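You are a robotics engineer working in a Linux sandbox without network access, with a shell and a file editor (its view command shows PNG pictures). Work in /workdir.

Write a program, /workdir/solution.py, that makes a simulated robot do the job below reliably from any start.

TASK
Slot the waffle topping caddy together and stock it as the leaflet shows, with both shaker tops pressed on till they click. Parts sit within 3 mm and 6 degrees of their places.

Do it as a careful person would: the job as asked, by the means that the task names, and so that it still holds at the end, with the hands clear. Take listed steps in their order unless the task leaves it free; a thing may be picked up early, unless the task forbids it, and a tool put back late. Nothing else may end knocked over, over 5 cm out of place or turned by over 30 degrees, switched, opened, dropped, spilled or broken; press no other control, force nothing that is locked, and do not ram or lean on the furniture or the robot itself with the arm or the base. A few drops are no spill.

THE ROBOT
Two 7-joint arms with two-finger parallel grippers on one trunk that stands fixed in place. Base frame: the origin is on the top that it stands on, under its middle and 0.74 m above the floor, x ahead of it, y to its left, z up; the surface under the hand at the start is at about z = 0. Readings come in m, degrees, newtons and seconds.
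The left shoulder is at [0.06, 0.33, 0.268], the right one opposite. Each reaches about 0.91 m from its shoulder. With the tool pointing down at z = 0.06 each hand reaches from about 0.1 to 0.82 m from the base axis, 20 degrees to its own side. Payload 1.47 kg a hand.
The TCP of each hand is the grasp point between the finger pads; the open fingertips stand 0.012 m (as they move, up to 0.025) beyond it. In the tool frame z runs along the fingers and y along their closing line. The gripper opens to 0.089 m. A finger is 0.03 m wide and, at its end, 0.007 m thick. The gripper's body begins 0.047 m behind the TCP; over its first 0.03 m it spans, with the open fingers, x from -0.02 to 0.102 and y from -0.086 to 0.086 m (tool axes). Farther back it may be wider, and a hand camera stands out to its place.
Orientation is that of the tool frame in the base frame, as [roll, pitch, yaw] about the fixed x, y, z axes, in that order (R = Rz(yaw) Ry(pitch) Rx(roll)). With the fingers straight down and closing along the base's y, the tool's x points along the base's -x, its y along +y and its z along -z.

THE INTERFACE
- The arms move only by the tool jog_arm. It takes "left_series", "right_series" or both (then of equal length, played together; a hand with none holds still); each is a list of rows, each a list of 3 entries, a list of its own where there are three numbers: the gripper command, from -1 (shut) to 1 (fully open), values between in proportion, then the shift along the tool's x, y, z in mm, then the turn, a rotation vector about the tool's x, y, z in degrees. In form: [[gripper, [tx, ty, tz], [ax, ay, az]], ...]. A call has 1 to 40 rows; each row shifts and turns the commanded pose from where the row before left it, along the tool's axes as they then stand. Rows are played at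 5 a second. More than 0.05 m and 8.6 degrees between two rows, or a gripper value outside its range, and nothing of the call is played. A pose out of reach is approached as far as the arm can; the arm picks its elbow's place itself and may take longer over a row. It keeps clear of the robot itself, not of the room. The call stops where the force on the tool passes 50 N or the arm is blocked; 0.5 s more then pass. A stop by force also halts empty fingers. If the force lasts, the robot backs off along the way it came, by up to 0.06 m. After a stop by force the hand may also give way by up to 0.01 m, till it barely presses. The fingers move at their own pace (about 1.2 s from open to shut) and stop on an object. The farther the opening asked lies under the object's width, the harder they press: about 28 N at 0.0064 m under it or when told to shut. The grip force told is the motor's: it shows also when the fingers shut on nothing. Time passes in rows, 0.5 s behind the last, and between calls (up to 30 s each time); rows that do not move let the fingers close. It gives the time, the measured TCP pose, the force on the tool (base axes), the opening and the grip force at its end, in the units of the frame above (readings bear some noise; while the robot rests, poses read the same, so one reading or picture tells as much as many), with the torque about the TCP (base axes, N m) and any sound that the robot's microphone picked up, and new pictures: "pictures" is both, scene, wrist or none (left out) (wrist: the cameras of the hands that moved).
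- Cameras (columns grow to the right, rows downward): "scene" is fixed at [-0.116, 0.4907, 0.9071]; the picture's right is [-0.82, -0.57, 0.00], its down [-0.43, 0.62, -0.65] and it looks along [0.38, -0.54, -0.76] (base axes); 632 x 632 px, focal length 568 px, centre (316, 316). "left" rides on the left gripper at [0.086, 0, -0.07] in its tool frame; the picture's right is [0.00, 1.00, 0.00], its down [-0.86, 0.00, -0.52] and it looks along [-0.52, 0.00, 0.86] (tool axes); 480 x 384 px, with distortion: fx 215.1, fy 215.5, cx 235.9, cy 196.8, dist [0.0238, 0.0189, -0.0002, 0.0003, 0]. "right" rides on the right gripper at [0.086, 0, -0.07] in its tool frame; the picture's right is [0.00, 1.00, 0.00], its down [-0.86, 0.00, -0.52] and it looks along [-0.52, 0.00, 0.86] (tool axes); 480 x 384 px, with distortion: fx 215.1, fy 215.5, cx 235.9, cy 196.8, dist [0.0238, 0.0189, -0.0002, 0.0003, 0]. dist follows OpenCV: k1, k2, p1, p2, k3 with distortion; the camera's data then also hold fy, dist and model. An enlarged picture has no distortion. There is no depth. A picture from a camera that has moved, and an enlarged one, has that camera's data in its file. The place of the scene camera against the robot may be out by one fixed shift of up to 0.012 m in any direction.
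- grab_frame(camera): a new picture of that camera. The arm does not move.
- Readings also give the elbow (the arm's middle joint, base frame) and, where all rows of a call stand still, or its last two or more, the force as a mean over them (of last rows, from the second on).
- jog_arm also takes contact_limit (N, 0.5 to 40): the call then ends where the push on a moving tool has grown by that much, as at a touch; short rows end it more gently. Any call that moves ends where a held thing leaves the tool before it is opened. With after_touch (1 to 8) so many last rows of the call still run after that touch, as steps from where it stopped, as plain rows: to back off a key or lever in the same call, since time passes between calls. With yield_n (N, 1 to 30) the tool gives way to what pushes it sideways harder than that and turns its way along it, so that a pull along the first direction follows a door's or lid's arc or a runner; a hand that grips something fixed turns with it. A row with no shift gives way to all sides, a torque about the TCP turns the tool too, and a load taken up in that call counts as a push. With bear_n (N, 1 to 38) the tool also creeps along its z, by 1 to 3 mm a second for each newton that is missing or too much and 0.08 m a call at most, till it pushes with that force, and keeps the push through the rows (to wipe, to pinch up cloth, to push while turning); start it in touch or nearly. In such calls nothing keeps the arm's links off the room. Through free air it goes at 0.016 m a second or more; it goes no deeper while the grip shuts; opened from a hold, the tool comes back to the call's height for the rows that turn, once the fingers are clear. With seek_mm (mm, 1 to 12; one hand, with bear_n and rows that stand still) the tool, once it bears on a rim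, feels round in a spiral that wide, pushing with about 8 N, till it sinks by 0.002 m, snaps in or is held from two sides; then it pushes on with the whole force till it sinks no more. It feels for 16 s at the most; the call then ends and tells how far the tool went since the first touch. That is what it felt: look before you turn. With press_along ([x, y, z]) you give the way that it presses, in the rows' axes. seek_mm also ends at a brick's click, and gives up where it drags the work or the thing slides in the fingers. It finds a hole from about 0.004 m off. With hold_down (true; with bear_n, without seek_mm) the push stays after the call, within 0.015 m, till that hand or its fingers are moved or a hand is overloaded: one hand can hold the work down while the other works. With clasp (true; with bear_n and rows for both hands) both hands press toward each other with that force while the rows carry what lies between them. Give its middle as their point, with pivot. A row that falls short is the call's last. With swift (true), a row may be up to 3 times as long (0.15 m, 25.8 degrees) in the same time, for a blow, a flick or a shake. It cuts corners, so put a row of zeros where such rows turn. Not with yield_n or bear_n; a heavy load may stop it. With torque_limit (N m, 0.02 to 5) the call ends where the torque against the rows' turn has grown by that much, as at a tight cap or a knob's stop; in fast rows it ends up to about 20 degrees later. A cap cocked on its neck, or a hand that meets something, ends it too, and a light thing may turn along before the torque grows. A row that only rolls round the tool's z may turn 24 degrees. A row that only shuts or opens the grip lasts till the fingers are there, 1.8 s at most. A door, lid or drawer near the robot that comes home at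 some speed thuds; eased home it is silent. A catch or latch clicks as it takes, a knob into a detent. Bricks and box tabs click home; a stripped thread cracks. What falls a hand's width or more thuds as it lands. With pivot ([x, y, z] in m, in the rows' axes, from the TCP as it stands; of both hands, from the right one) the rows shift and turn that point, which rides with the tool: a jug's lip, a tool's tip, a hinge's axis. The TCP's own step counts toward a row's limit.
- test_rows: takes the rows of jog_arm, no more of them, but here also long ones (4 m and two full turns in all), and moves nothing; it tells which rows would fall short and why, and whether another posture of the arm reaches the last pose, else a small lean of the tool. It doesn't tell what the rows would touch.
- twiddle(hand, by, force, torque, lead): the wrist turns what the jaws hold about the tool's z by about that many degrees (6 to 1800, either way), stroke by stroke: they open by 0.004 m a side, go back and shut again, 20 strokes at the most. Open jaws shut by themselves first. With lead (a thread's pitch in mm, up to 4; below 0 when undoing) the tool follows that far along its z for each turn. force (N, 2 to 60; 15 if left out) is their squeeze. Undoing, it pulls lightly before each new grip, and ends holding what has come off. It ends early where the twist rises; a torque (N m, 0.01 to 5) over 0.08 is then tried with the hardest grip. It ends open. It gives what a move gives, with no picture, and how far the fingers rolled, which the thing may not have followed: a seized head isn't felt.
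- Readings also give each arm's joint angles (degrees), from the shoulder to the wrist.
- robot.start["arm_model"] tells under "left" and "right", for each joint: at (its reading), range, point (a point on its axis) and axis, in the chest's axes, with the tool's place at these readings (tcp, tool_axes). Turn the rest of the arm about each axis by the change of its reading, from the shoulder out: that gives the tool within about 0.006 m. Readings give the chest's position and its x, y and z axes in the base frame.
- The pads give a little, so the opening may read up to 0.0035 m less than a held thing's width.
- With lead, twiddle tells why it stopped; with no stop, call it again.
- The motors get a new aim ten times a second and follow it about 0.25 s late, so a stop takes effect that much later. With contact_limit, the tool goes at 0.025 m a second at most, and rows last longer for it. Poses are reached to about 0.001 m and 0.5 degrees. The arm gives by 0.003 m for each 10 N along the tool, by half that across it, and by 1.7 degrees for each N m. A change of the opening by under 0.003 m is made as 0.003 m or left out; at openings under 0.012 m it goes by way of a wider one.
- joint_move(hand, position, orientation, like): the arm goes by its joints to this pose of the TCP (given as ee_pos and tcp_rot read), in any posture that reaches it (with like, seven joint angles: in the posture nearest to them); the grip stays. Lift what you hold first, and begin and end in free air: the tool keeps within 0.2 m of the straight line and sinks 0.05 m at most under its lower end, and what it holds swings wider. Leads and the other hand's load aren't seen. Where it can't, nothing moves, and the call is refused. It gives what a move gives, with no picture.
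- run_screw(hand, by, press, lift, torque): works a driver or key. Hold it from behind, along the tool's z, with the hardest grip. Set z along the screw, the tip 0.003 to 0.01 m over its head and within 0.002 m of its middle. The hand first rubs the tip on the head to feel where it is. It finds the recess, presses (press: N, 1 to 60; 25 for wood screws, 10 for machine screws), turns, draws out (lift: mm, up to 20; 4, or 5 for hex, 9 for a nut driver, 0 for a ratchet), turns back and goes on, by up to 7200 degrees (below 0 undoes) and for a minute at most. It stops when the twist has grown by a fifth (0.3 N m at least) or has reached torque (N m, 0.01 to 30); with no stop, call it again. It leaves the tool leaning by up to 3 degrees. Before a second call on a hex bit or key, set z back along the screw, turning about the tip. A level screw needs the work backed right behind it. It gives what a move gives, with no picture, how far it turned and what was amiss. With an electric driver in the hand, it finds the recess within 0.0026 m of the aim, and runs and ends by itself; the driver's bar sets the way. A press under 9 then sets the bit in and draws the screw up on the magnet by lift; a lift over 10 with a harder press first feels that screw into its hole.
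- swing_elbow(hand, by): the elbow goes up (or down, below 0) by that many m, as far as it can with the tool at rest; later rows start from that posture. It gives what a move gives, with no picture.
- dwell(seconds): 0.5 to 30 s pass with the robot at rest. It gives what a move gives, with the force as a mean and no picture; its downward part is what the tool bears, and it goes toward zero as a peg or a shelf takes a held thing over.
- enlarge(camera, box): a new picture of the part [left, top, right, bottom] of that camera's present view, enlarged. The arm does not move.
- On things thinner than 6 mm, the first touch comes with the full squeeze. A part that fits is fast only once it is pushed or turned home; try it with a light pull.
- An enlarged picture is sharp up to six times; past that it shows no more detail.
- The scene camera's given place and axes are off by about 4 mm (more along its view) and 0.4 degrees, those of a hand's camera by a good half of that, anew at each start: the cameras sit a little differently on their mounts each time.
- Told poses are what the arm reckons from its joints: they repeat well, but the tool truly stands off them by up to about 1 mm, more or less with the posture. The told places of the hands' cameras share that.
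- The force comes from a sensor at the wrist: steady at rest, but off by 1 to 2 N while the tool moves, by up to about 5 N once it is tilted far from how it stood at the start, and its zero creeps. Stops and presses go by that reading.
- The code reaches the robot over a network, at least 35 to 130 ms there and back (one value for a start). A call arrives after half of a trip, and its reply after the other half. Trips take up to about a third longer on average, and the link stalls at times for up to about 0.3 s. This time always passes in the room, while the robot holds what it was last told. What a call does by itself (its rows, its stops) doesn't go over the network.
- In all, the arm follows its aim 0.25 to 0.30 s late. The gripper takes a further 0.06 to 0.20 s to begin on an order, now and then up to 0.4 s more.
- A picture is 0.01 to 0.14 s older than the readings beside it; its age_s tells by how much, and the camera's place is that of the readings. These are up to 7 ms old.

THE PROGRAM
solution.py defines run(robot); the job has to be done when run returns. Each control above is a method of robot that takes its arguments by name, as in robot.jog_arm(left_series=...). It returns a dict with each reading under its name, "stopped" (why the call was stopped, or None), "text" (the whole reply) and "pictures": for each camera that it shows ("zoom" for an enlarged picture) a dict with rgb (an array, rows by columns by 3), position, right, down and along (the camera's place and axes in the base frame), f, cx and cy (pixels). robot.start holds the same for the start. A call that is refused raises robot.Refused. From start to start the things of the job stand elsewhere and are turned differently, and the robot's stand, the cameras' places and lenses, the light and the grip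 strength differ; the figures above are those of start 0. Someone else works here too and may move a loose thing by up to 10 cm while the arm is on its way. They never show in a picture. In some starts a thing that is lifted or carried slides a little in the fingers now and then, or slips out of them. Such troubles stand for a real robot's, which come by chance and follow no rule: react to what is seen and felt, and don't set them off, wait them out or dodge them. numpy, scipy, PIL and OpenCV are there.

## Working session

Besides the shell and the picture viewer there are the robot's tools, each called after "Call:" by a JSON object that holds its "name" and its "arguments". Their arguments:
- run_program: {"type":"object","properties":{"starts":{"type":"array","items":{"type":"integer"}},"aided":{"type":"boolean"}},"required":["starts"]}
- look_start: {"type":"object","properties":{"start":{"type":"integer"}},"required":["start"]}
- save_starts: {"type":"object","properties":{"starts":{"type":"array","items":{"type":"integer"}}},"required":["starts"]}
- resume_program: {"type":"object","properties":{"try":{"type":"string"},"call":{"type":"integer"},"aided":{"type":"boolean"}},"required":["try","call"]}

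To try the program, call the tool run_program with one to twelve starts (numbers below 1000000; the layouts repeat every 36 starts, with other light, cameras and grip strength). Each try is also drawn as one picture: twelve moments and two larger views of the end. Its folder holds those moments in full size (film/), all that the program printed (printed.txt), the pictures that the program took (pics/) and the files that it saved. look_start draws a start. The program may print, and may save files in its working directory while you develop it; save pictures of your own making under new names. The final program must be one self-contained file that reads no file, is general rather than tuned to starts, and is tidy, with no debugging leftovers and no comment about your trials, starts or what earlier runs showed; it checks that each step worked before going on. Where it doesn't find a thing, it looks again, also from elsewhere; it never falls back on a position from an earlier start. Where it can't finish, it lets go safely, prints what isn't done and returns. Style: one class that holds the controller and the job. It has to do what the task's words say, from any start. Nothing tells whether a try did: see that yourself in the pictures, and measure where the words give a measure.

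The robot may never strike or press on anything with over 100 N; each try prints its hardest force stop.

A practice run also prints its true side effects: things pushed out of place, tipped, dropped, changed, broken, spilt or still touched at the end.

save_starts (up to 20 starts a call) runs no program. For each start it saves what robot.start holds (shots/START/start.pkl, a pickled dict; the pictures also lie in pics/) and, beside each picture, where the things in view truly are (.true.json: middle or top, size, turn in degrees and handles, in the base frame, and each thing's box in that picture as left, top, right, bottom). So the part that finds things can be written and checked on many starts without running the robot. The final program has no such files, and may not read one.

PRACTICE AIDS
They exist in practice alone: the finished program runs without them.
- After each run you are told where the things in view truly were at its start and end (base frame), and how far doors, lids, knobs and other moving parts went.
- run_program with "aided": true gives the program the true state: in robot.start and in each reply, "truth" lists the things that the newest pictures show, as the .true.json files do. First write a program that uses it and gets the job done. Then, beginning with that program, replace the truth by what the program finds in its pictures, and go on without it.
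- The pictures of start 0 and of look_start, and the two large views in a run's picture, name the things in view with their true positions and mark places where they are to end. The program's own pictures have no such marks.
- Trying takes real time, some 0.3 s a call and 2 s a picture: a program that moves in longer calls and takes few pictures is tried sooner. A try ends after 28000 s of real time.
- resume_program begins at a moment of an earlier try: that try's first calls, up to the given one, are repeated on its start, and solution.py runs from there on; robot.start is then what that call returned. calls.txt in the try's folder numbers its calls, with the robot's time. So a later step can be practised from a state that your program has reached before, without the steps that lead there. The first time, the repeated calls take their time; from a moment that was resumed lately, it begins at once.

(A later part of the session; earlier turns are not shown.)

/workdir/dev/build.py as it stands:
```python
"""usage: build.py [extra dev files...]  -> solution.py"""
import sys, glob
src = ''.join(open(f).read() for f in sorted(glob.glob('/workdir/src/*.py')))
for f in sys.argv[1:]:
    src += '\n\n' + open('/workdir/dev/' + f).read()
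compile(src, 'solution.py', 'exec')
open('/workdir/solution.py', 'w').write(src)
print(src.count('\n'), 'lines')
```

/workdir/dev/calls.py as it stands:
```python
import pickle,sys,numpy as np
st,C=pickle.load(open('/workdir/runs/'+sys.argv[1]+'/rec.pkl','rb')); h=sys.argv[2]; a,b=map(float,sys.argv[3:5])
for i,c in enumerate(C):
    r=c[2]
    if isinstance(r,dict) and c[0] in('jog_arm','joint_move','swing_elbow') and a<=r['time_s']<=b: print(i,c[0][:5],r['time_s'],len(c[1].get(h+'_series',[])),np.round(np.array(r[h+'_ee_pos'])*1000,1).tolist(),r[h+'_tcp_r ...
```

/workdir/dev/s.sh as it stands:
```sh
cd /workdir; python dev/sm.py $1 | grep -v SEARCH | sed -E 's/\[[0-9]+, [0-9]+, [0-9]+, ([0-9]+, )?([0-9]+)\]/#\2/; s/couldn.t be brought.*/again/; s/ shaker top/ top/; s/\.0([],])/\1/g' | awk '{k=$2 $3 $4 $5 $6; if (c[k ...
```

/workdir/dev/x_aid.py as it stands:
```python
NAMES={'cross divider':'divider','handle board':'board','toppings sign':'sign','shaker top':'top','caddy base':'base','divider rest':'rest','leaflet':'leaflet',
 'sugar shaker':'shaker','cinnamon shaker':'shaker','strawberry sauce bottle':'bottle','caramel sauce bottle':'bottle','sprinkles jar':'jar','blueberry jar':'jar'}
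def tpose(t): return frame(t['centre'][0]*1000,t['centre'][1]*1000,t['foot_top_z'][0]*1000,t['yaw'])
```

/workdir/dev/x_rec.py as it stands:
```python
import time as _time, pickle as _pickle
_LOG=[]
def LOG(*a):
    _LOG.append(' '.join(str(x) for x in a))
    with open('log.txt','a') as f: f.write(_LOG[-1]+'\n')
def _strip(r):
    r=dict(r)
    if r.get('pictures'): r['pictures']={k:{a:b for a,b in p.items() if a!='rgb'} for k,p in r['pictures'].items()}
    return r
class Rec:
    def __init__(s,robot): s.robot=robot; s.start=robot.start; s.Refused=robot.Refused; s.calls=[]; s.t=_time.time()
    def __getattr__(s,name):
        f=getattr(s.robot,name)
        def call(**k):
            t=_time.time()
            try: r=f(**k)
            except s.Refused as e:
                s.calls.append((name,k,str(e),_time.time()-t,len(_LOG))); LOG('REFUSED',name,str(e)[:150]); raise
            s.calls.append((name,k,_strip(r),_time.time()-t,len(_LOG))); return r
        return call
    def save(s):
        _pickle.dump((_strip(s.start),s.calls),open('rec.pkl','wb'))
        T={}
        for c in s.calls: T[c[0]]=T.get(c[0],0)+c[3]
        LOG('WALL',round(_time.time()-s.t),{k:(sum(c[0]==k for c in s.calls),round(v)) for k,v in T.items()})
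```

View /workdir/runs/037_start51/film.png

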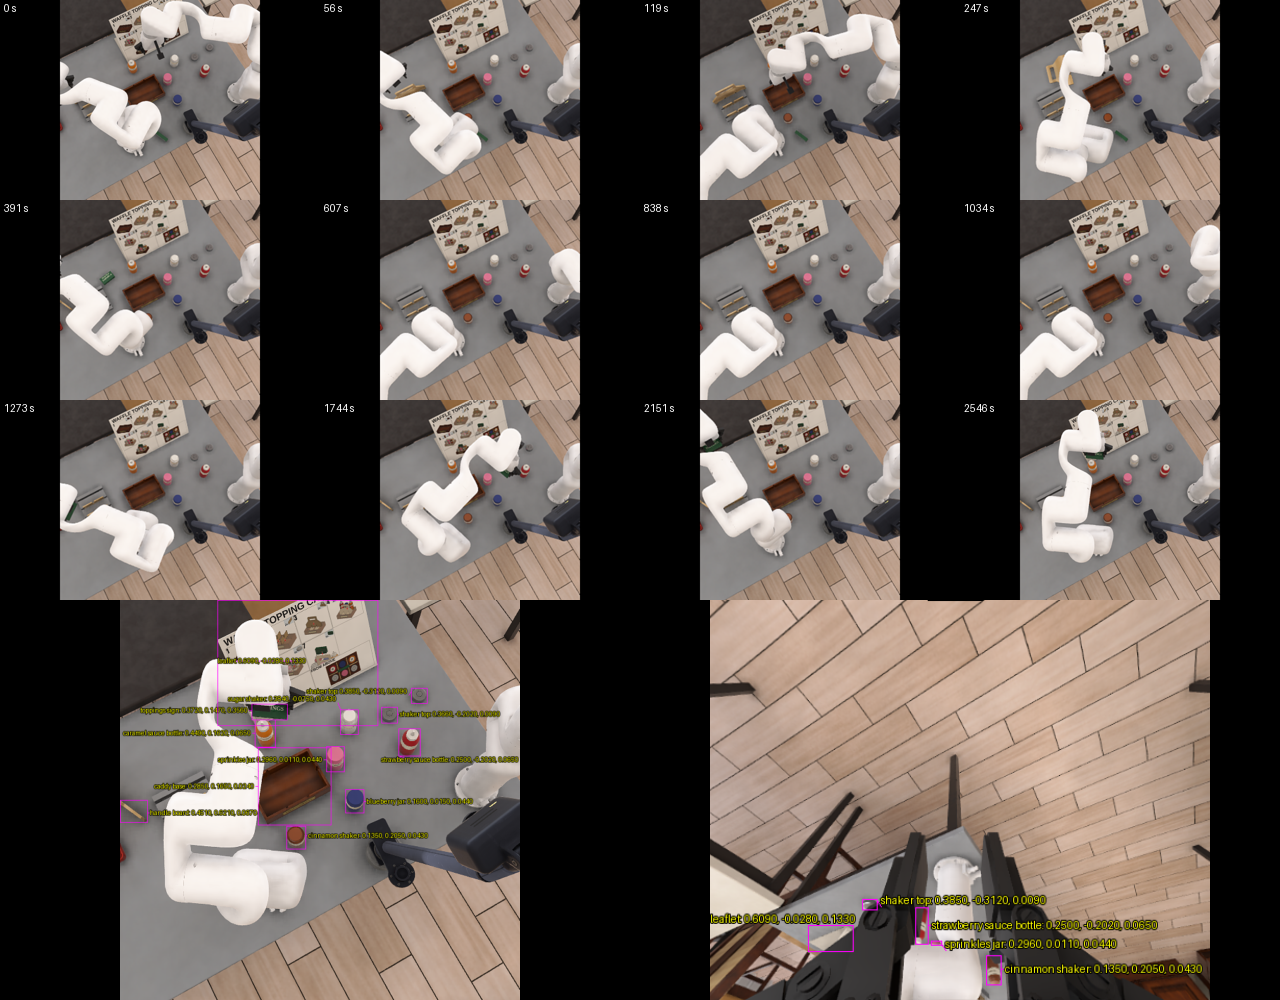

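```bash
cd /workdir && awk '$1>=310 && $1<=450' runs/037_start51/log.txt | cut -c1-190 | head -50; python dev/calls.py runs/037_start51 right 322 352 | cut -c1-170 | head -30
```

```text
314 CHOOSE sign ('right', 4.4, 0, 'grasp', 0, [150.0, -100.0]) [17.0, 182.0]
314  #65 r see sign q0.70 d [-0.1, 4.3, 0.0] [0.0, 0.0, -0.1] err [0.0, 0.1, 0.0] 0.2
317  #66 r see sign q0.69 d [0.6, -0.5, 0.0] [0.0, 0.0, 0.0] err [0.6, 0.6, 0.0] 0.2
335 TROUBLE RuntimeError: the right arm fell short
354 CHOOSE sign ('left', 12.1, 0, 'grasp', 6, [550.0, 540.0]) [458.0, 322.0]
354  #67 l see sign q0.44 d [9.0, -8.1, -9.6] [-0.0, -4.6, 3.8] err [20.5, 7.9, -26.9] 0.2 TILT 90
354 TROUBLE RuntimeError: the sign has moved
366 CHOOSE sign ('left', 11.1, 0, 'grasp', 6, [570.0, 560.0]) [469.0, 333.0]
366  #68 l see sign q0.25 d [0.8, -2.1, -2.5] [-0.0, -0.1, 0.1] err [16.6, 9.7, -28.4] 0.4 TILT 90
368  #69 l see sign q0.26 d [0.3, 0.0, 0.0] [0.0, 0.1, -0.1] err [16.6, 10.0, -28.4] 0.3 TILT 90
377 TROUBLE RuntimeError: the left hand missed the sign
382 SEARCH sign
408 EXAMINE sign [75, 76, 77, 78, 79] 6 0.43 slant 90 [462.0, 321.0, 8.0] err [-0.3, 1.0, 1.0] 0.3 TILT 90
415  #80 l see base q0.94 d [-0.1, -0.0, 0.0] [0.0, 0.0, -0.0] err [-0.5, 1.0, -0.0] 0.0
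417  #81 l see first divider q0.75 d [-2.1, 0.1, 0.0] [0.0, 0.0, 0.1] err [-1.0, 1.6, 0.0] 0.4
418  #82 l see second divider q0.74 d [-0.4, 0.4, 0.0] [0.0, 0.0, -0.1] err [0.3, 0.5, -0.0] 0.2
426 CHOOSE sign ('left', 12.9, 180, 'grasp', 6, [550.0, 540.0]) [441.0, 315.0]
426  #83 l see sign q0.77 d [-0.4, 0.0, -0.6] [-0.0, -0.2, -0.0] err [-1.3, 1.0, 1.0] 0.0 TILT 90
429  #84 l see sign q0.87 d [-0.2, 0.0, -0.2] [0.0, 0.1, 0.0] err [-1.4, 1.1, 1.0] 0.2 TILT 90
448 TROUBLE DROPPED sign
448 SEARCH signTraceback (most recent call last):
  File "/workdir/dev/calls.py", line 2, in <module>
    st,C=pickle.load(open('/workdir/runs/'+sys.argv[1]+'/rec.pkl','rb')); h=sys.argv[2]; a,b=map(float,sys.argv[3:5])
                     ~~~~^^^^^^^^^^^^^^^^^^^^^^^^^^^^^^^^^^^^^^^^^^^^^^
FileNotFoundError: [Errno 2] No such file or directory: '/workdir/runs/runs/037_start51/rec.pkl'
```

```bash
cd /workdir && python dev/build.py x_rec.py x_aid.py x5.py; du -sh runs; df -h . | tail -1
```

```text
1846 lines
3.9G	runs
/dev/vda        252G  5.5G   76G   7% /
```

Call:
{"name": "run_program", "arguments": {"starts": [92,93,94,95,96,97,98,99,100,101,102,103], "aided": true}}

```text
start 92: the program ran to its end; ended at 863 s after 600 calls; force stops 0; side effects: none; picture: runs/038_start92/film.png
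truly, at the start (base frame, m): cross divider middle [0.313, 0.3, 0.028], turned -82.0 degrees; cross divider middle [0.367, 0.308, 0.028], turned -82.0 degrees; handle board middle [0.422, 0.316, 0.072], turned -82.0 degrees; toppings sign middle [0.122, 0.159, 0.022], turned -147.0 degrees; sugar shaker middle [0.402, -0.179, 0.043], turned -127.0 degrees; cinnamon shaker middle [0.245, -0.302, 0.043], turned 88.0 degrees; strawberry sauce bottle middle [0.27, -0.155, 0.065], turned 119.0 degrees; caramel sauce bottle middle [0.472, 0.019, 0.065], turned 145.0 degrees; sprinkles jar middle [0.257, -0.42, 0.044], turned 163.0 degrees; blueberry jar middle [0.377, -0.296, 0.044], turned -40.0 degrees; shaker top middle [0.132, 0.055, 0.009], turned 82.0 degrees; leaflet middle [0.618, -0.253, 0.133], turned -91.0 degrees; caddy base middle [0.289, 0.033, 0.024], turned -91.0 degrees; divider rest middle [0.367, 0.308, 0.011], turned -82.0 degrees
truly, at the end (base frame, m): cross divider middle [0.291, 0.066, 0.031], turned -1.0 degrees; cross divider middle [0.289, 0.001, 0.031], turned -1.0 degrees; handle board middle [0.29, 0.034, 0.075], turned -91.0 degrees; toppings sign middle [0.289, 0.034, 0.15], turned -91.0 degrees; sugar shaker middle [0.26, 0.1, 0.051], turned 8.0 degrees; cinnamon shaker middle [0.256, -0.031, 0.051], turned -107.0 degrees; strawberry sauce bottle middle [0.322, 0.098, 0.073], turned 72.0 degrees; caramel sauce bottle middle [0.32, -0.031, 0.073], turned -141.0 degrees; sprinkles jar middle [0.257, 0.035, 0.052], turned 42.0 degrees; blueberry jar middle [0.321, 0.034, 0.052], turned -72.0 degrees; shaker top middle [0.256, -0.031, 0.092], turned -157.0 degrees; shaker top middle [0.26, 0.1, 0.092], turned 156.0 degrees

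start 93: the program ran to its end; ended at 1398 s after 876 calls; force stops 0; side effects: none; picture: runs/038_start93/film.png
truly, at the start (base frame, m): cross divider middle [0.359, 0.202, 0.028], turned -106.0 degrees; cross divider middle [0.412, 0.188, 0.028], turned -106.0 degrees; handle board middle [0.465, 0.173, 0.072], turned -106.0 degrees; toppings sign middle [0.069, 0.117, 0.022], turned 160.0 degrees; sugar shaker middle [0.248, -0.461, 0.043], turned 26.0 degrees; cinnamon shaker middle [0.412, 0.007, 0.043], turned 177.0 degrees; strawberry sauce bottle middle [0.498, -0.104, 0.065], turned 100.0 degrees; caramel sauce bottle middle [0.245, -0.547, 0.065], turned 126.0 degrees; sprinkles jar middle [0.418, -0.38, 0.044], turned -81.0 degrees; blueberry jar middle [0.08, -0.23, 0.044], turned 140.0 degrees; shaker top middle [0.079, -0.071, 0.009], turned 52.0 degrees; shaker top middle [0.422, -0.299, 0.009], turned -27.0 degrees; divider rest middle [0.412, 0.188, 0.011], turned -106.0 degrees; leaflet middle [0.599, -0.379, 0.133], turned -94.0 degrees; caddy base middle [0.287, -0.075, 0.024], turned -94.0 degrees; scrap tray middle [0.438, 0.48, 0.015], turned -94.0 degrees
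truly, at the end (base frame, m): cross divider middle [0.291, -0.042, 0.031], turned -5.0 degrees; cross divider middle [0.285, -0.107, 0.031], turned -5.0 degrees; handle board middle [0.288, -0.075, 0.075], turned -95.0 degrees; toppings sign middle [0.288, -0.075, 0.15], turned 85.0 degrees; sugar shaker middle [0.261, -0.006, 0.051], turned -128.0 degrees; cinnamon shaker middle [0.251, -0.137, 0.051], turned -19.0 degrees; strawberry sauce bottle middle [0.324, -0.012, 0.073], turned -14.0 degrees; caramel sauce bottle middle [0.314, -0.142, 0.073], turned -148.0 degrees; sprinkles jar middle [0.256, -0.072, 0.052], turned 50.0 degrees; blueberry jar middle [0.32, -0.078, 0.052], turned 52.0 degrees; shaker top middle [0.251, -0.137, 0.092], turned -13.0 degrees; shaker top middle [0.261, -0.006, 0.092], turned 121.0 degrees

start 94: the program ran to its end; ended at 937 s after 617 calls; force stops 0; side effects: none; picture: runs/038_start94/film.png
truly, at the start (base frame, m): cross divider middle [0.179, 0.352, 0.028], turned -87.0 degrees; cross divider middle [0.234, 0.355, 0.028], turned -87.0 degrees; handle board middle [0.289, 0.357, 0.072], turned -87.0 degrees; toppings sign middle [0.051, 0.117, 0.022], turned 93.0 degrees; sugar shaker middle [0.397, -0.156, 0.043], turned -81.0 degrees; cinnamon shaker middle [0.386, 0.011, 0.043], turned 79.0 degrees; strawberry sauce bottle middle [0.261, -0.304, 0.065], turned 146.0 degrees; caramel sauce bottle middle [0.312, -0.381, 0.065], turned -14.0 degrees; sprinkles jar middle [0.343, -0.08, 0.044], turned -54.0 degrees; blueberry jar middle [0.473, 0.078, 0.044], turned -10.0 degrees; shaker top middle [0.329, -0.206, 0.009], turned 145.0 degrees; shaker top middle [0.121, 0.006, 0.009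], turned -9.0 degrees; caddy base middle [0.257, 0.062, 0.024], turned -83.0 degrees; leaflet middle [0.621, -0.179, 0.133], turned -83.0 degrees; divider rest middle [0.234, 0.355, 0.011], turned -87.0 degrees
truly, at the end (base frame, m): cross divider middle [0.255, 0.095, 0.031], turned 7.0 degrees; cross divider middle [0.262, 0.03, 0.031], turned 6.0 degrees; handle board middle [0.258, 0.062, 0.075], turned 97.0 degrees; toppings sign middle [0.258, 0.062, 0.15], turned 96.0 degrees; sugar shaker middle [0.22, 0.124, 0.051], turned 75.0 degrees; cinnamon shaker middle [0.235, -0.004, 0.051], turned -95.0 degrees; strawberry sauce bottle middle [0.284, 0.13, 0.073], turned 167.0 degrees; caramel sauce bottle middle [0.297, 0.002, 0.073], turned 8.0 degrees; sprinkles jar middle [0.227, 0.059, 0.052], turned -168.0 degrees; blueberry jar middle [0.291, 0.065, 0.052], turned -95.0 degrees; shaker top middle [0.235, -0.004, 0.092], turned -58.0 degrees; shaker top middle [0.22, 0.124, 0.092], turned -167.0 degrees

start 95: the program ran to its end; ended at 829 s after 585 calls; force stops 0; side effects: none; picture: runs/038_start95/film.png
truly, at the start (base frame, m): cross divider middle [0.317, 0.365, 0.028], turned -76.0 degrees; cross divider middle [0.37, 0.379, 0.028], turned -76.0 degrees; handle board middle [0.424, 0.392, 0.072], turned -76.0 degrees; toppings sign middle [0.148, 0.035, 0.022], turned 179.0 degrees; sugar shaker middle [0.307, -0.099, 0.043], turned 103.0 degrees; cinnamon shaker middle [0.484, 0.207, 0.043], turned 118.0 degrees; strawberry sauce bottle middle [0.398, -0.106, 0.065], turned -75.0 degrees; caramel sauce bottle middle [0.181, -0.286, 0.065], turned 119.0 degrees; sprinkles jar middle [0.085, -0.081,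 0.044], turned 52.0 degrees; blueberry jar middle [0.272, -0.291, 0.044], turned 38.0 degrees; shaker top middle [0.338, -0.38, 0.009], turned 170.0 degrees; shaker top middle [0.472, -0.154, 0.009], turned 6.0 degrees; leaflet middle [0.638, -0.171, 0.133], turned -81.0 degrees; divider rest middle [0.37, 0.379, 0.011], turned -76.0 degrees; caddy base middle [0.296, 0.074, 0.024], turned -85.0 degrees
truly, at the end (base frame, m): cross divider middle [0.294, 0.107, 0.031], turned 5.0 degrees; cross divider middle [0.299, 0.042, 0.031], turned 5.0 degrees; handle board middle [0.296, 0.075, 0.075], turned -85.0 degrees; toppings sign middle [0.297, 0.074, 0.15], turned 95.0 degrees; sugar shaker middle [0.26, 0.138, 0.051], turned 3.0 degrees; cinnamon shaker middle [0.271, 0.008, 0.051], turned -50.0 degrees; strawberry sauce bottle middle [0.321, 0.142, 0.073], turned -54.0 degrees; caramel sauce bottle middle [0.331, 0.012, 0.073], turned 78.0 degrees; sprinkles jar middle [0.265, 0.072, 0.052], turned -49.0 degrees; blueberry jar middle [0.328, 0.077, 0.052], turned 88.0 degrees; shaker top middle [0.26, 0.138, 0.092], turned -20.0 degrees; shaker top middle [0.271, 0.008, 0.092], turned 116.0 degrees

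start 96: the program ran to its end; ended at 794 s after 538 calls; force stops 0; side effects: none; picture: runs/038_start96/film.png
truly, at the start (base frame, m): cross divider middle [0.417, 0.205, 0.028], turned -116.0 degrees; cross divider middle [0.467, 0.181, 0.028], turned -116.0 degrees; handle board middle [0.517, 0.157, 0.072], turned -116.0 degrees; toppings sign middle [0.162, -0.046, 0.022], turned 53.0 degrees; sugar shaker middle [0.317, -0.36, 0.043], turned -27.0 degrees; cinnamon shaker middle [0.337, -0.282, 0.043], turned 22.0 degrees; strawberry sauce bottle middle [0.237, -0.24, 0.065], turned -19.0 degrees; caramel sauce bottle middle [0.192, -0.396, 0.065], turned -28.0 degrees; blueberry jar middle [0.396, -0.101, 0.044], turned 106.0 degrees; shaker top middle [0.067, -0.121, 0.009], turned 132.0 degrees; shaker top middle [0.398, -0.181, 0.009], turned -92.0 degrees; leaflet middle [0.565, -0.346, 0.133], turned -100.0 degrees; divider rest middle [0.467, 0.181, 0.011], turned -116.0 degrees; caddy base middle [0.28, -0.082, 0.024], turned -97.0 degrees
truly, at the end (base frame, m): cross divider middle [0.285, -0.05, 0.031], turned 173.0 degrees; cross divider middle [0.277, -0.115, 0.031], turned 173.0 degrees; handle board middle [0.281, -0.083, 0.075], turned 83.0 degrees; toppings sign middle [0.281, -0.083, 0.15], turned 84.0 degrees; sugar shaker middle [0.258, -0.014, 0.051], turned 86.0 degrees; cinnamon shaker middle [0.243, -0.144, 0.051], turned 151.0 degrees; strawberry sauce bottle middle [0.32, -0.022, 0.073], turned 65.0 degrees; caramel sauce bottle middle [0.303, -0.151, 0.073], turned -3.0 degrees; sprinkles jar middle [0.249, -0.079, 0.052], turned 88.0 degrees; blueberry jar middle [0.313, -0.086, 0.052],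 turned 100.0 degrees; shaker top middle [0.258, -0.014, 0.092], turned -40.0 degrees; shaker top middle [0.243, -0.144, 0.092], turned 173.0 degrees

start 97: the program ran to its end; ended at 1065 s after 703 calls; force stops 0; side effects: none; picture: runs/038_start97/film.png
truly, at the start (base frame, m): cross divider middle [0.204, 0.446, 0.028], turned -121.0 degrees; cross divider middle [0.251, 0.418, 0.028], turned -121.0 degrees; handle board middle [0.298, 0.389, 0.072], turned -121.0 degrees; toppings sign middle [0.399, 0.268, 0.022], turned 109.0 degrees; cinnamon shaker middle [0.382, -0.073, 0.043], turned -73.0 degrees; strawberry sauce bottle middle [0.333, -0.191, 0.065], turned -86.0 degrees; caramel sauce bottle middle [0.115, -0.136, 0.065], turned -55.0 degrees; sprinkles jar middle [0.354, -0.323, 0.044], turned -21.0 degrees; blueberry jar middle [0.444, 0.044, 0.044], turned -141.0 degrees; shaker top middle [0.123, 0.203, 0.009], turned -63.0 degrees; shaker top middle [0.148, 0.001, 0.009], turned 72.0 degrees; divider rest middle [0.251, 0.418, 0.011], turned -121.0 degrees; leaflet middle [0.59, -0.19, 0.133], turned -91.0 degrees; caddy base middle [0.263, 0.098, 0.024], turned -91.0 degrees; scrap tray middle [0.386, 0.66, 0.015], turned -91.0 degrees
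truly, at the end (base frame, m): cross divider middle [0.265, 0.131, 0.031], turned 178.0 degrees; cross divider middle [0.263, 0.065, 0.031], turned 178.0 degrees; handle board middle [0.263, 0.098, 0.075], turned 88.0 degrees; toppings sign middle [0.264, 0.099, 0.15], turned 89.0 degrees; sugar shaker middle [0.234, 0.165, 0.051], turned -147.0 degrees; cinnamon shaker middle [0.231, 0.036, 0.051], turned 165.0 degrees; strawberry sauce bottle middle [0.297, 0.164, 0.073], turned -33.0 degrees; caramel sauce bottle middle [0.294, 0.033, 0.073], turned -12.0 degrees; sprinkles jar middle [0.233, 0.101, 0.052], turned 158.0 degrees; blueberry jar middle [0.295, 0.097, 0.052], turned -172.0 degrees; shaker top middle [0.231, 0.036, 0.092], turned 55.0 degrees; shaker top middle [0.234, 0.165, 0.092], turned -109.0 degrees

start 98: the program ran to its end; ended at 860 s after 579 calls; force stops 0; side effects: none; picture: runs/038_start98/film.png
truly, at the start (base frame, m): cross divider middle [0.329, 0.391, 0.028], turned -96.0 degrees; cross divider middle [0.383, 0.385, 0.028], turned -96.0 degrees; handle board middle [0.438, 0.379, 0.072], turned -96.0 degrees; toppings sign middle [0.164, 0.2, 0.022], turned 3.0 degrees; sugar shaker middle [0.176, 0.005, 0.043], turned 144.0 degrees; cinnamon shaker middle [0.335, -0.036, 0.043], turned -97.0 degrees; strawberry sauce bottle middle [0.047, -0.092, 0.065], turned 21.0 degrees; caramel sauce bottle middle [0.446, -0.055, 0.065], turned -5.0 degrees; sprinkles jar middle [0.1, -0.181, 0.044], turned -95.0 degrees; blueberry jar middle [0.486, 0.106, 0.044], turned 47.0 degrees; shaker top middle [0.227, -0.149, 0.009], turned -177.0 degrees; shaker top middle [0.292, -0.257, 0.009], turned 153.0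 degrees; divider rest middle [0.383, 0.385, 0.011], turned -96.0 degrees; caddy base middle [0.308, 0.113, 0.024], turned -94.0 degrees; leaflet middle [0.62, -0.191, 0.133], turned -94.0 degrees; scrap tray middle [0.458, 0.668, 0.015], turned -94.0 degrees
truly, at the end (base frame, m): cross divider middle [0.311, 0.145, 0.031], turned 176.0 degrees; cross divider middle [0.306, 0.08, 0.031], turned 176.0 degrees; handle board middle [0.308, 0.113, 0.075], turned 86.0 degrees; toppings sign middle [0.309, 0.114, 0.15], turned -94.0 degrees; sugar shaker middle [0.281, 0.181, 0.051], turned -85.0 degrees; cinnamon shaker middle [0.272, 0.052, 0.051], turned 168.0 degrees; strawberry sauce bottle middle [0.345, 0.174, 0.073], turned 122.0 degrees; caramel sauce bottle middle [0.334, 0.045, 0.073], turned 51.0 degrees; sprinkles jar middle [0.277, 0.114, 0.052], turned 124.0 degrees; blueberry jar middle [0.339, 0.109, 0.052], turned 43.0 degrees; shaker top middle [0.272, 0.052, 0.092], turned -46.0 degrees; shaker top middle [0.281, 0.181, 0.092], turned -76.0 degrees

start 99: the program ran to its end; ended at 886 s after 580 calls; force stops 0; side effects: none; picture: runs/038_start99/film.png
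truly, at the start (base frame, m): cross divider middle [0.294, 0.472, 0.028], turned -92.0 degrees; cross divider middle [0.349, 0.47, 0.028], turned -92.0 degrees; handle board middle [0.404, 0.469, 0.072], turned -92.0 degrees; toppings sign middle [0.453, 0.21, 0.022], turned 7.0 degrees; sugar shaker middle [0.133, 0.041, 0.043], turned 58.0 degrees; cinnamon shaker middle [0.395, 0.126, 0.043], turned -171.0 degrees; strawberry sauce bottle middle [0.485, -0.159, 0.065], turned 108.0 degrees; caramel sauce bottle middle [0.355, -0.003, 0.065], turned 46.0 degrees; sprinkles jar middle [0.35, -0.171, 0.044], turned 0.0 degrees; blueberry jar middle [0.456, -0.251, 0.044], turned -124.0 degrees; shaker top middle [0.135, 0.137, 0.009], turned -118.0 degrees; leaflet middle [0.636, -0.084, 0.133], turned -85.0 degrees; divider rest middle [0.349, 0.47, 0.011], turned -92.0 degrees; caddy base middle [0.277, 0.163, 0.024], turned -85.0 degrees
truly, at the end (base frame, m): cross divider middle [0.275, 0.196, 0.031], turned -175.0 degrees; cross divider middle [0.281, 0.131, 0.031], turned -175.0 degrees; handle board middle [0.278, 0.163, 0.075], turned 95.0 degrees; toppings sign middle [0.278, 0.163, 0.15], turned -84.0 degrees; sugar shaker middle [0.24, 0.226, 0.051], turned -131.0 degrees; cinnamon shaker middle [0.253, 0.097, 0.051], turned 16.0 degrees; strawberry sauce bottle middle [0.303, 0.233, 0.073], turned -36.0 degrees; caramel sauce bottle middle [0.314, 0.103, 0.073], turned -24.0 degrees; sprinkles jar middle [0.246, 0.161, 0.052], turned 155.0 degrees; blueberry jar middle [0.31, 0.167, 0.052], turned -44.0 degrees; shaker top middle [0.253, 0.097, 0.092], turned -10.0 degrees; shaker top middle [0.24, 0.226, 0.092], turned -15.0 degrees

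start 100: the program ran to its end; ended at 862 s after 582 calls; force stops 0; side effects: none; picture: runs/038_start100/film.png
truly, at the start (base frame, m): cross divider middle [0.379, 0.35, 0.028], turned -96.0 degrees; cross divider middle [0.434, 0.344, 0.028], turned -96.0 degrees; handle board middle [0.488, 0.339, 0.072], turned -96.0 degrees; toppings sign middle [0.083, 0.169, 0.022], turned 107.0 degrees; sugar shaker middle [0.353, -0.161, 0.043], turned -157.0 degrees; cinnamon shaker middle [0.18, 0.106, 0.043], turned -81.0 degrees; strawberry sauce bottle middle [0.362, -0.319, 0.065], turned 145.0 degrees; caramel sauce bottle middle [0.412, 0.073, 0.065], turned 112.0 degrees; sprinkles jar middle [0.153, -0.204, 0.044], turned -30.0 degrees; blueberry jar middle [0.254, -0.072, 0.044], turned 65.0 degrees; shaker top middle [0.127, -0.066, 0.009], turned 142.0 degrees; shaker top middle [0.473, -0.018, 0.009], turned -71.0 degrees; leaflet middle [0.623, -0.158, 0.133], turned -92.0 degrees; divider rest middle [0.434, 0.344, 0.011], turned -96.0 degrees; caddy base middle [0.3, 0.134, 0.024], turned -92.0 degrees; scrap tray middle [0.431, 0.695, 0.015], turned -92.0 degrees
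truly, at the end (base frame, m): cross divider middle [0.302, 0.169, 0.031], turned 178.0 degrees; cross divider middle [0.3, 0.104, 0.031], turned -2.0 degrees; handle board middle [0.301, 0.136, 0.075], turned 88.0 degrees; toppings sign middle [0.301, 0.136, 0.15], turned -92.0 degrees; sugar shaker middle [0.273, 0.203, 0.051], turned -13.0 degrees; cinnamon shaker middle [0.267, 0.073, 0.051], turned -83.0 degrees; strawberry sauce bottle middle [0.335, 0.201, 0.073], turned 173.0 degrees; caramel sauce bottle middle [0.33, 0.071, 0.073], turned 109.0 degrees; sprinkles jar middle [0.27, 0.138, 0.052], turned 133.0 degrees; blueberry jar middle [0.333, 0.135, 0.052], turned 161.0 degrees; shaker top middle [0.273, 0.203, 0.092], turned -85.0 degrees; shaker top middle [0.267, 0.073, 0.092], turned -163.0 degrees

start 101: the program ran to its end; ended at 974 s after 658 calls; force stops 0; side effects: none; picture: runs/038_start101/film.png
truly, at the start (base frame, m): cross divider middle [0.195, 0.272, 0.028], turned -114.0 degrees; cross divider middle [0.245, 0.25, 0.028], turned -114.0 degrees; handle board middle [0.295, 0.227, 0.072], turned -114.0 degrees; toppings sign middle [0.145, -0.125, 0.022], turned -98.0 degrees; sugar shaker middle [0.395, -0.212, 0.043], turned 83.0 degrees; cinnamon shaker middle [0.212, -0.528, 0.043], turned -164.0 degrees; strawberry sauce bottle middle [0.048, -0.191, 0.065], turned -110.0 degrees; caramel sauce bottle middle [0.372, -0.316, 0.065], turned 32.0 degrees; sprinkles jar middle [0.279, -0.385, 0.044], turned -152.0 degrees; blueberry jar middle [0.2, -0.215, 0.044], turned 34.0 degrees; shaker top middle [0.285, -0.295, 0.009], turned 126.0 degrees; shaker top middle [0.443, -0.07, 0.009], turned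 -135.0 degrees; leaflet middle [0.603, -0.376, 0.133], turned -95.0 degrees; caddy base middle [0.293, -0.069, 0.024], turned -95.0 degrees
truly, at the end (base frame, m): cross divider middle [0.303, -0.086, 0.031], turned 161.0 degrees; cross divider middle [0.282, -0.148, 0.031], turned 161.0 degrees; handle board middle [0.292, -0.117, 0.075], turned -109.0 degrees; toppings sign middle [0.292, -0.118, 0.15], turned -109.0 degrees; sugar shaker middle [0.284, -0.046, 0.051], turned -99.0 degrees; cinnamon shaker middle [0.243, -0.169, 0.051], turned 42.0 degrees; strawberry sauce bottle middle [0.343, -0.066, 0.073], turned 54.0 degrees; caramel sauce bottle middle [0.301, -0.189, 0.073], turned -47.0 degrees; sprinkles jar middle [0.263, -0.107, 0.052], turned 24.0 degrees; blueberry jar middle [0.323, -0.127, 0.052], turned 106.0 degrees; shaker top middle [0.243, -0.169, 0.092], turned -49.0 degrees; shaker top middle [0.284, -0.046, 0.092], turned -34.0 degrees

start 102: the program ran to its end; ended at 928 s after 620 calls; force stops 0; side effects: none; picture: runs/038_start102/film.png
truly, at the start (base frame, m): cross divider middle [0.221, 0.396, 0.028], turned -103.0 degrees; cross divider middle [0.274, 0.383, 0.028], turned -103.0 degrees; handle board middle [0.328, 0.371, 0.072], turned -103.0 degrees; toppings sign middle [0.498, 0.338, 0.022], turned 50.0 degrees; sugar shaker middle [0.081, 0.11, 0.043], turned -178.0 degrees; cinnamon shaker middle [0.445, 0.181, 0.043], turned 86.0 degrees; strawberry sauce bottle middle [0.203, -0.236, 0.065], turned 171.0 degrees; caramel sauce bottle middle [0.339, -0.216, 0.065], turned 115.0 degrees; sprinkles jar middle [0.365, -0.02, 0.044], turned 49.0 degrees; blueberry jar middle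 [0.23, -0.333, 0.044], turned 152.0 degrees; shaker top middle [0.114, -0.132, 0.009], turned -46.0 degrees; shaker top middle [0.174, 0.011, 0.009], turned -78.0 degrees; leaflet middle [0.616, -0.125, 0.133], turned -90.0 degrees; caddy base middle [0.291, 0.142, 0.024], turned -91.0 degrees; divider rest middle [0.274, 0.383, 0.011], turned -103.0 degrees
truly, at the end (base frame, m): cross divider middle [0.293, 0.175, 0.031], turned 180.0 degrees; cross divider middle [0.292, 0.109, 0.031], turned 179.0 degrees; handle board middle [0.292, 0.142, 0.075], turned 89.0 degrees; toppings sign middle [0.293, 0.142, 0.15], turned -91.0 degrees; sugar shaker middle [0.261, 0.208, 0.051], turned -74.0 degrees; cinnamon shaker middle [0.26, 0.078, 0.051], turned -125.0 degrees; strawberry sauce bottle middle [0.324, 0.207, 0.073], turned 169.0 degrees; caramel sauce bottle middle [0.322, 0.076, 0.073], turned 174.0 degrees; sprinkles jar middle [0.26, 0.142, 0.052], turned -76.0 degrees; blueberry jar middle [0.323, 0.143, 0.052], turned 167.0 degrees; shaker top middle [0.26, 0.078, 0.092], turned -152.0 degrees; shaker top middle [0.261, 0.208, 0.092], turned -5.0 degrees

start 103: the program ran to its end; ended at 885 s after 583 calls; force stops 0; side effects: none; picture: runs/038_start103/film.png
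truly, at the start (base frame, m): cross divider middle [0.211, 0.291, 0.028], turned -89.0 degrees; cross divider middle [0.266, 0.292, 0.028], turned -89.0 degrees; handle board middle [0.321, 0.294, 0.072], turned -89.0 degrees; toppings sign middle [0.066, 0.162, 0.022], turned -126.0 degrees; sugar shaker middle [0.271, -0.131, 0.043], turned -19.0 degrees; cinnamon shaker middle [0.235, -0.249, 0.043], turned -82.0 degrees; strawberry sauce bottle middle [0.392, -0.357, 0.065], turned 58.0 degrees; caramel sauce bottle middle [0.357, -0.161, 0.065], turned -103.0 degrees; sprinkles jar middle [0.386, -0.237, 0.044], turned 115.0 degrees; blueberry jar middle [0.422, 0.156, 0.044], turned 119.0 degrees; shaker top middle [0.097, 0.062, 0.009], turned -90.0 degrees; shaker top middle [0.101, -0.225, 0.009], turned 8.0 degrees; divider rest middle [0.266, 0.292, 0.011], turned -89.0 degrees; caddy base middle [0.264, 0.049, 0.024], turned -87.0 degrees; leaflet middle [0.609, -0.238, 0.133], turned -87.0 degrees; scrap tray middle [0.347, 0.618, 0.015], turned -87.0 degrees
truly, at the end (base frame, m): cross divider middle [0.263, 0.082, 0.031], turned -177.0 degrees; cross divider middle [0.266, 0.016, 0.031], turned -177.0 degrees; handle board middle [0.264, 0.049, 0.075], turned -87.0 degrees; toppings sign middle [0.265, 0.05, 0.15], turned -87.0 degrees; sugar shaker middle [0.23, 0.113, 0.051], turned -136.0 degrees; cinnamon shaker middle [0.236, -0.019, 0.051], turned 117.0 degrees; strawberry sauce bottle middle [0.292, 0.116, 0.073], turned 136.0 degrees; caramel sauce bottle middle [0.299, -0.014, 0.073], turned -55.0 degrees; sprinkles jar middle [0.231, 0.049, 0.052], turned -107.0 degrees; blueberry jar middle [0.297, 0.051, 0.052], turned 132.0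 degrees; shaker top middle [0.23, 0.113, 0.092], turned -12.0 degrees; shaker top middle [0.236, -0.019, 0.092], turned 171.0 degrees
```

```bash
cd /workdir; bash dev/s.sh 038 | grep -v EXAMINE | cut -c1-200 | head -70
```

```text
== 038_start100 done 14 taps 1 854 s ['1869']
   365 TROUBLE the blueberry jar has moved
   cros -0.5,-0.2 z8 | cros -0.5,0.1 z8 | hand 0,0.0 z8 | topp 0,0.0 z128 | suga -1,1.0 z8 | cinn -0.9,-0.5 z8 | stra -1.1,0.4 z8 | cara -1.1,-0.0 z8 | spri -0.9,0.2 z8 | blue -0.1,0.7 z8 | shak -1,1.
== 038_start101 done 14 taps 0 966 s ['2086']
   407 TROUBLE the strawberry bottle sits askew in the left hand
   439 TROUBLE the strawberry bottle has moved
   483 FREE strawberry bottle
   532 TROUBLE the strawberry bottle again
   844 TROUBLE the second top has moved
   cros -1.3,-0.0 z8 | cros -0.9,0.3 z8 | hand -0.9,-0.3 z8 | topp 0,0.0 z128 | suga -0.5,0.3 z8 | cinn -0.8,1.6 z8 | stra -0.8,-0.0 z8 | cara -0.8,0.3 z8 | spri -1,0.3 z8 | blue -1.6,0.9 z8 | shak -0
== 038_start102 done 14 taps 2 920 s ['2001']
   431 TROUBLE the left arm fell short
   767 TROUBLE the sugar shaker isn't in its place
   cros -0.5,0.4 z8 | cros 0.5,0.6 z8 | hand 0,0.0 z8 | topp -0,1.0 z128 | suga -0.4,-0.8 z8 | cinn -0.5,0.4 z8 | stra -0.5,-0.4 z8 | cara 0.5,-0.2 z8 | spri 0.6,-0.7 z8 | blue -1.5,-0.3 z8 | shak -0.
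== 038_start103 done 14 taps 0 877 s ['1881']
   813 TROUBLE the sign has slid in the right hand
   cros -0.5,0.7 z8 | cros 0.6,0.3 z8 | hand 0,0.0 z8 | topp -0.9,1.1 z128 | suga -0.7,0.7 z8 | cinn 1.4,-0.2 z8 | stra -0.4,0.2 z8 | cara -0.3,0.4 z8 | spri -1.7,-1.7 z8 | blue -0.3,1.8 z8 | shak -0.
== 038_start92 done 14 taps 0 855 s ['1864']
   417 TROUBLE the strawberry bottle isn't in its place
   736 TROUBLE the second top has moved
   cros -0.5,0.4 z8 | cros -0.5,-0.4 z8 | hand -1,-0.0 z8 | topp -1,-1.0 z128 | suga -1.5,0.1 z8 | cinn -0.4,-1.6 z8 | stra -0.5,-0.4 z8 | cara -1.5,-0.2 z8 | spri -1.4,-1.7 z8 | blue -1.5,-0.3 z8 | s
== 038_start93 done 14 taps 1 1390 s ['2930']
   274 TROUBLE the second divider slipped out of the left hand
   311 FREE second divider
   318 TROUBLE the left hand has met something
   322 FREE second divider
   331 TROUBLE the left hand has met something
   335 FREE second divider
   356 FREE-DRAG second divider [-87, 23]
   356 TROUBLE the second divider again
   416 FREE second divider
   485 TROUBLE the second divider again
   501 TROUBLE the second divider has moved
   535 FREE second divider
   562 TROUBLE the second divider slipped out of the right hand
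   649 TROUBLE the second divider again
   852 TROUBLE the blueberry jar isn't in its place
   cros -0.7,1.1 z8 | cros -0.4,0.8 z8 | hand -0.1,1.0 z8 | topp -0.1,1.0 z128 | suga -1.5,-0.6 z8 | cinn -0.1,0.8 z8 | stra -1,0.1 z8 | cara -0.6,1.4 z8 | spri -0.3,0.2 z8 | blue 0.1,1.8 z8 | shak -0
== 038_start94 done 14 taps 3 929 s ['2053']
   204 FREE first divider
   cros -0.6,0.5 z8 | cros -0.3,0.6 z8 | hand 0,0.0 z8 | topp 0,0.0 z128 | suga -0.6,-0.0 z8 | cinn -1.8,1.5 z8 | stra 0.1,1.7 z8 | cara -1.3,1.2 z8 | spri -0.3,0.2 z8 | blue 0.5,1.8 z8 | shak -1.8,1.
== 038_start95 done 14 taps 2 821 s ['1819']
   cros 0.4,0.8 z8 | cros 0.6,0.1 z8 | hand 0,0.0 z8 | topp 1.1,0.9 z128 | suga -0.9,0.9 z8 | cinn -0.4,0.6 z8 | stra 0.4,-0.6 z8 | cara 0.8,-1.9 z8 | spri 0.3,0.2 z8 | blue 0.8,0.8 z8 | shak -0.9,0.9
== 038_start96 done 14 taps 0 786 s ['1738']
   cros 0.1,1.1 z8 | cros 0.6,1.0 z8 | hand 0.9,1.1 z8 | topp 0.9,1.1 z128 | suga 0.2,1.2 z8 | cinn 1,2.1 z8 | stra 0.6,1.1 z8 | cara 0.7,-0.1 z8 | spri 0.8,0.2 z8 | blue -0.1,1.9 z8 | shak 0.2,1.2 z8
== 038_start97 done 14 taps 3 1056 s ['2298']
   578 TROUBLE the sugar shaker sits askew in the right hand
   608 TROUBLE the sugar shaker has moved
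   644 FREE sugar shaker
   694 TROUBLE the sugar shaker again
   724 FREE sugar shaker
   779 TROUBLE the sugar shaker again
   cros -0.5,-0.2 z8 | cros 0.5,0.2 z8 | hand 0,-1.0 z8 | topp -1,-0.0 z128 | suga -0.9,-1.0 z8 | cinn -1.9,0.5 z8 | stra -2.1,-0.6 z8 | cara -1.1,1.0 z8 | spri -1.9,0.2 z8 | blue -0.1,-0.3 z8 | shak 
== 038_start98 done 14 taps 0 852 s ['1827']
   486 TROUBLE the left hand can't get to the sprinkles jar
   495 TROUBLE the sprinkles jar has moved
   cros 0.4,0.8 z8 | cros 0.6,0.3 z8 | hand 0,0.0 z8 | topp -1.1,0.9 z128 | suga -1,-0.4 z8 | cinn -1.6,-0.4 z8 | stra 1.6,1.4 z8 | cara 1,-0.6 z8 | spri 1.2,0.3 z8 | blue 1.8,-0.1 z8 | shak -1.6,-0.4
== 038_start99 done 14 taps 0 877 s ['1912']
   721 TROUBLE the sugar shaker isn't in its place
   cros 0.4,-0.2 z8 | cros 0.6,0.1 z8 | hand 1,-0.1 z8 | topp 1,-0.1 z128 | suga -0.1,-1.2 z8 | cinn -0.4,0.6 z8 | stra -1.6,-0.4 z8 | cara -1.1,-0.8 z8 | spri 0.2,-0.8 z8 | blue -0.2,0.8 z8 | shak -0
```

```bash
cd /workdir && f(){ echo "-- $1"; awk -v a=$2 -v b=$3 '$1>=a && $1<=b' runs/038_start$1/log.txt | cut -c1-170; }; f 101 385 535; grep " see base" runs/038_start101/log.txt | cut -c1-130 | awk '{print $1,$6,$8,$9,$13}' | tr '\n' ';' | cut -c1-1500; echo; f 93 262 360
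```

```text
-- 101
391  #78 l see strawberry bottle q0.53 d [-2.8, -0.1, -1.5] [-0.0, 0.3, -0.0] err [-1.7, -0.3, 1.5]
391  #78 l see strawberry bottle q0.54 d [-2.8, -0.1, -1.6] [-0.0, 0.3, 0.0] err [-1.7, -0.3, 1.5]
391  #78 l see strawberry bottle q0.43 d [-7.0, -0.3, 4.2] [-0.0, 3.1, 0.0] err [-2.6, -0.2, 11.9]
392   LOW True [12, 12, 12, 12, 12, 12, 12, 12, 12, 12, 12, 12, 12, 12, 12, 12, 12, 12, 12, 12, 12, 12, 12, 12, 12, 12, 12, 12, 12, 12, 12, 12, 12, 12, 12, 12, 24, 56, 72
407  #79 l see strawberry bottle q0.17 d [5.9, -0.3, -5.2] [-0.0, -0.1, -0.0] err [27.3, -3.8, -9.8] TILT 21
407  #79 l see strawberry bottle q0.17 d [7.2, -0.5, -4.2] [-0.0, 0.7, 0.0] err [29.5, -3.7, -10.8] TILT 21
407  #79 l see strawberry bottle q0.19 d [-15.3, 0.2, 0.6] [-0.0, 10.0, 0.0] err [17.4, -4.4, 1.5] TILT 21
407 TROUBLE RuntimeError: the strawberry bottle sits askew in the left hand
407   LOW True [12, 12, 12, 12, 12, 12, 12, 12, 14]
418   lower 45 4 STOP after 25.7 foot -11.8
439 CHOOSE strawberry bottle ('right', 4.0, 75, 'grasp', 0, [330.0, -7.0]) [470.0, 60.0]
439  #80 r see strawberry bottle q0.08 d [-7.6, -8.0, 0.0] [0.0, 0.0, -0.0] err [-9.7, -11.0, -41.0] TILT 90
439 TROUBLE RuntimeError: the strawberry bottle has moved
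440 SEARCH strawberry bottle
463 EXAMINE strawberry bottle [86, 87, 88, 89, 90] 5 0.44 slant 90 [474.0, 56.0, 24.0] err [-0.0, -0.2, 0.1] TILT 90
469  #91 r see base q0.06 d [6.2, 8.3, 0.0] [0.0, 0.0, 1.4] err [37.6, -21.5, -0.0] 15.7
469 SEARCH base
483  #97 r see base q0.90 d [0.7, -0.2, 0.0] [0.0, 0.0, -0.8] err [1.1, 0.2, 0.0] 0.2
483 FREE strawberry bottle
492 CHOOSE strawberry bottle ('right', 5.0, 0, 'grasp', 15, [650.0, -20.0]) [410.0, 69.0]
492  #98 r see strawberry bottle q0.41 d [-0.0, 0.0, 3.6] [0.1, 0.0, 0.0] err [3.5, -0.1, -0.3] TILT 90
494  #99 r see strawberry bottle q0.42 d [0.0, 0.0, -0.1] [0.0, 0.0, 0.0] err [3.4, -0.1, -0.3] TILT 90
506  #100 r see strawberry bottle q0.50 d [3.3, -0.4, -4.3] [-0.0, -1.0, 0.0] err [-1.6, 0.3, 2.4] TILT 90
506  #100 r see strawberry bottle q0.50 d [3.4, -0.4, -4.3] [0.0, -1.1, 0.0] err [-1.6, 0.3, 2.4] TILT 90
506  #100 r see strawberry bottle q0.18 d [-16.4, -0.3, 4.8] [-0.0, 9.1, -0.0] err [7.3, 0.2, 9.4] TILT 90
527   lower 45 4 STOP after 12.7 foot 1.7
532 TROUBLE RuntimeError: the strawberry bottle couldn't be brought to its place in one go
44 q0.90 [-4.3, -1.3, 1.4];97 q0.90 [1.7, 2.1, -0.0];145 q0.79 [-3.7, 0.2, 0.0];211 q0.83 [-0.8, 0.1, 0.1];228 q0.85 [0.1, -0.0, -0.1];258 q0.79 [-0.0, 0.1, 0.0];271 q0.82 [-0.3, 0.2, -0.0];298 q0.86 [-0.2, 0.0, -0.0];313 q0.87 [-0.5, 0.3, -0.0];349 q0.83 [0.4, -0.4, -0.0];369 q0.83 [0.1, -0.2, 0.0];469 q0.06 [6.2, 8.3, 1.4];483 q0.90 [0.7, -0.2, -0.8];563 q0.82 [0.0, -0.4, 0.0];583 q0.83 [-0.1, 0.2, -0.0];611 q0.81 [0.4, 0.1, 0.0];626 q0.78 [-0.1, 0.3, -0.0];655 q0.77 [-0.1, 0.1, 0.0];675 q0.76 [-0.1, -0.1, -0.0];710 q0.81 [0.2, -0.8, 0.0];725 q0.78 [0.2, -0.0, 0.0];757 q0.81 [-0.2, 1.3, -0.1];776 q0.80 [-0.0, -0.2, -0.0];804 q0.63 [-0.4, -1.4, 0.1];821 q0.75 [-0.2, -0.2, 0.0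];834 q0.68 [0.2, 0.4, -0.1];867 q0.76 [0.1, 0.8, -0.1];902 q0.68 [0.9, -0.5, 0.1];915 q0.69 [0.0, -0.1, -0.0];930 q0.67 [0.0, 0.1, 0.0];954 q0.70 [-0.1, 0.3, 0.0];966 q0.72 [0.1, 0.1, -0.0];

-- 93
262  #55 l see second divider q0.86 d [0.0, -0.1, -0.0] [0.0, 0.0, 0.0] err [0.7, 0.0, 0.0] 0.5
274   move {} [] [0.0, -0.1, 0.3] 104.5 stopped in row 10 (left hand): the held thing left the tool; the commanded pose is now the measured one
274 TROUBLE RuntimeError: the second divider slipped out of the left hand
277 SEARCH second divider
305 EXAMINE second divider [61, 62, 63, 64, 65] 5 0.61 slant 90 [375.0, 200.0, 24.0] err [0.4, -0.1, 0.3] 0.2 TILT 90
311  #66 l see board q0.57 d [-1.5, -1.1, 0.0] [0.0, 0.0, -0.0] err [0.5, 0.1, -0.0] 0.6
311 FREE second divider
311 CHOOSE second divider None [397.0, 193.0]
318 TROUBLE RuntimeError: the left hand has met something
322 FREE second divider
322 CHOOSE second divider None [397.0, 193.0]
331 TROUBLE RuntimeError: the left hand has met something
335 FREE second divider
335 CHOOSE second divider None [397.0, 193.0]
345   lower 32.7 3 STOP after -0.2 z 60.3
352   move {'bear_n': 5} [] [3.3, -0.3, 6.9] 63.6 
356 FREE-DRAG second divider [-87.0, 23.0]
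356 TROUBLE RuntimeError: the second divider couldn't be brought to its place in one go
358 SEARCH second divider
```

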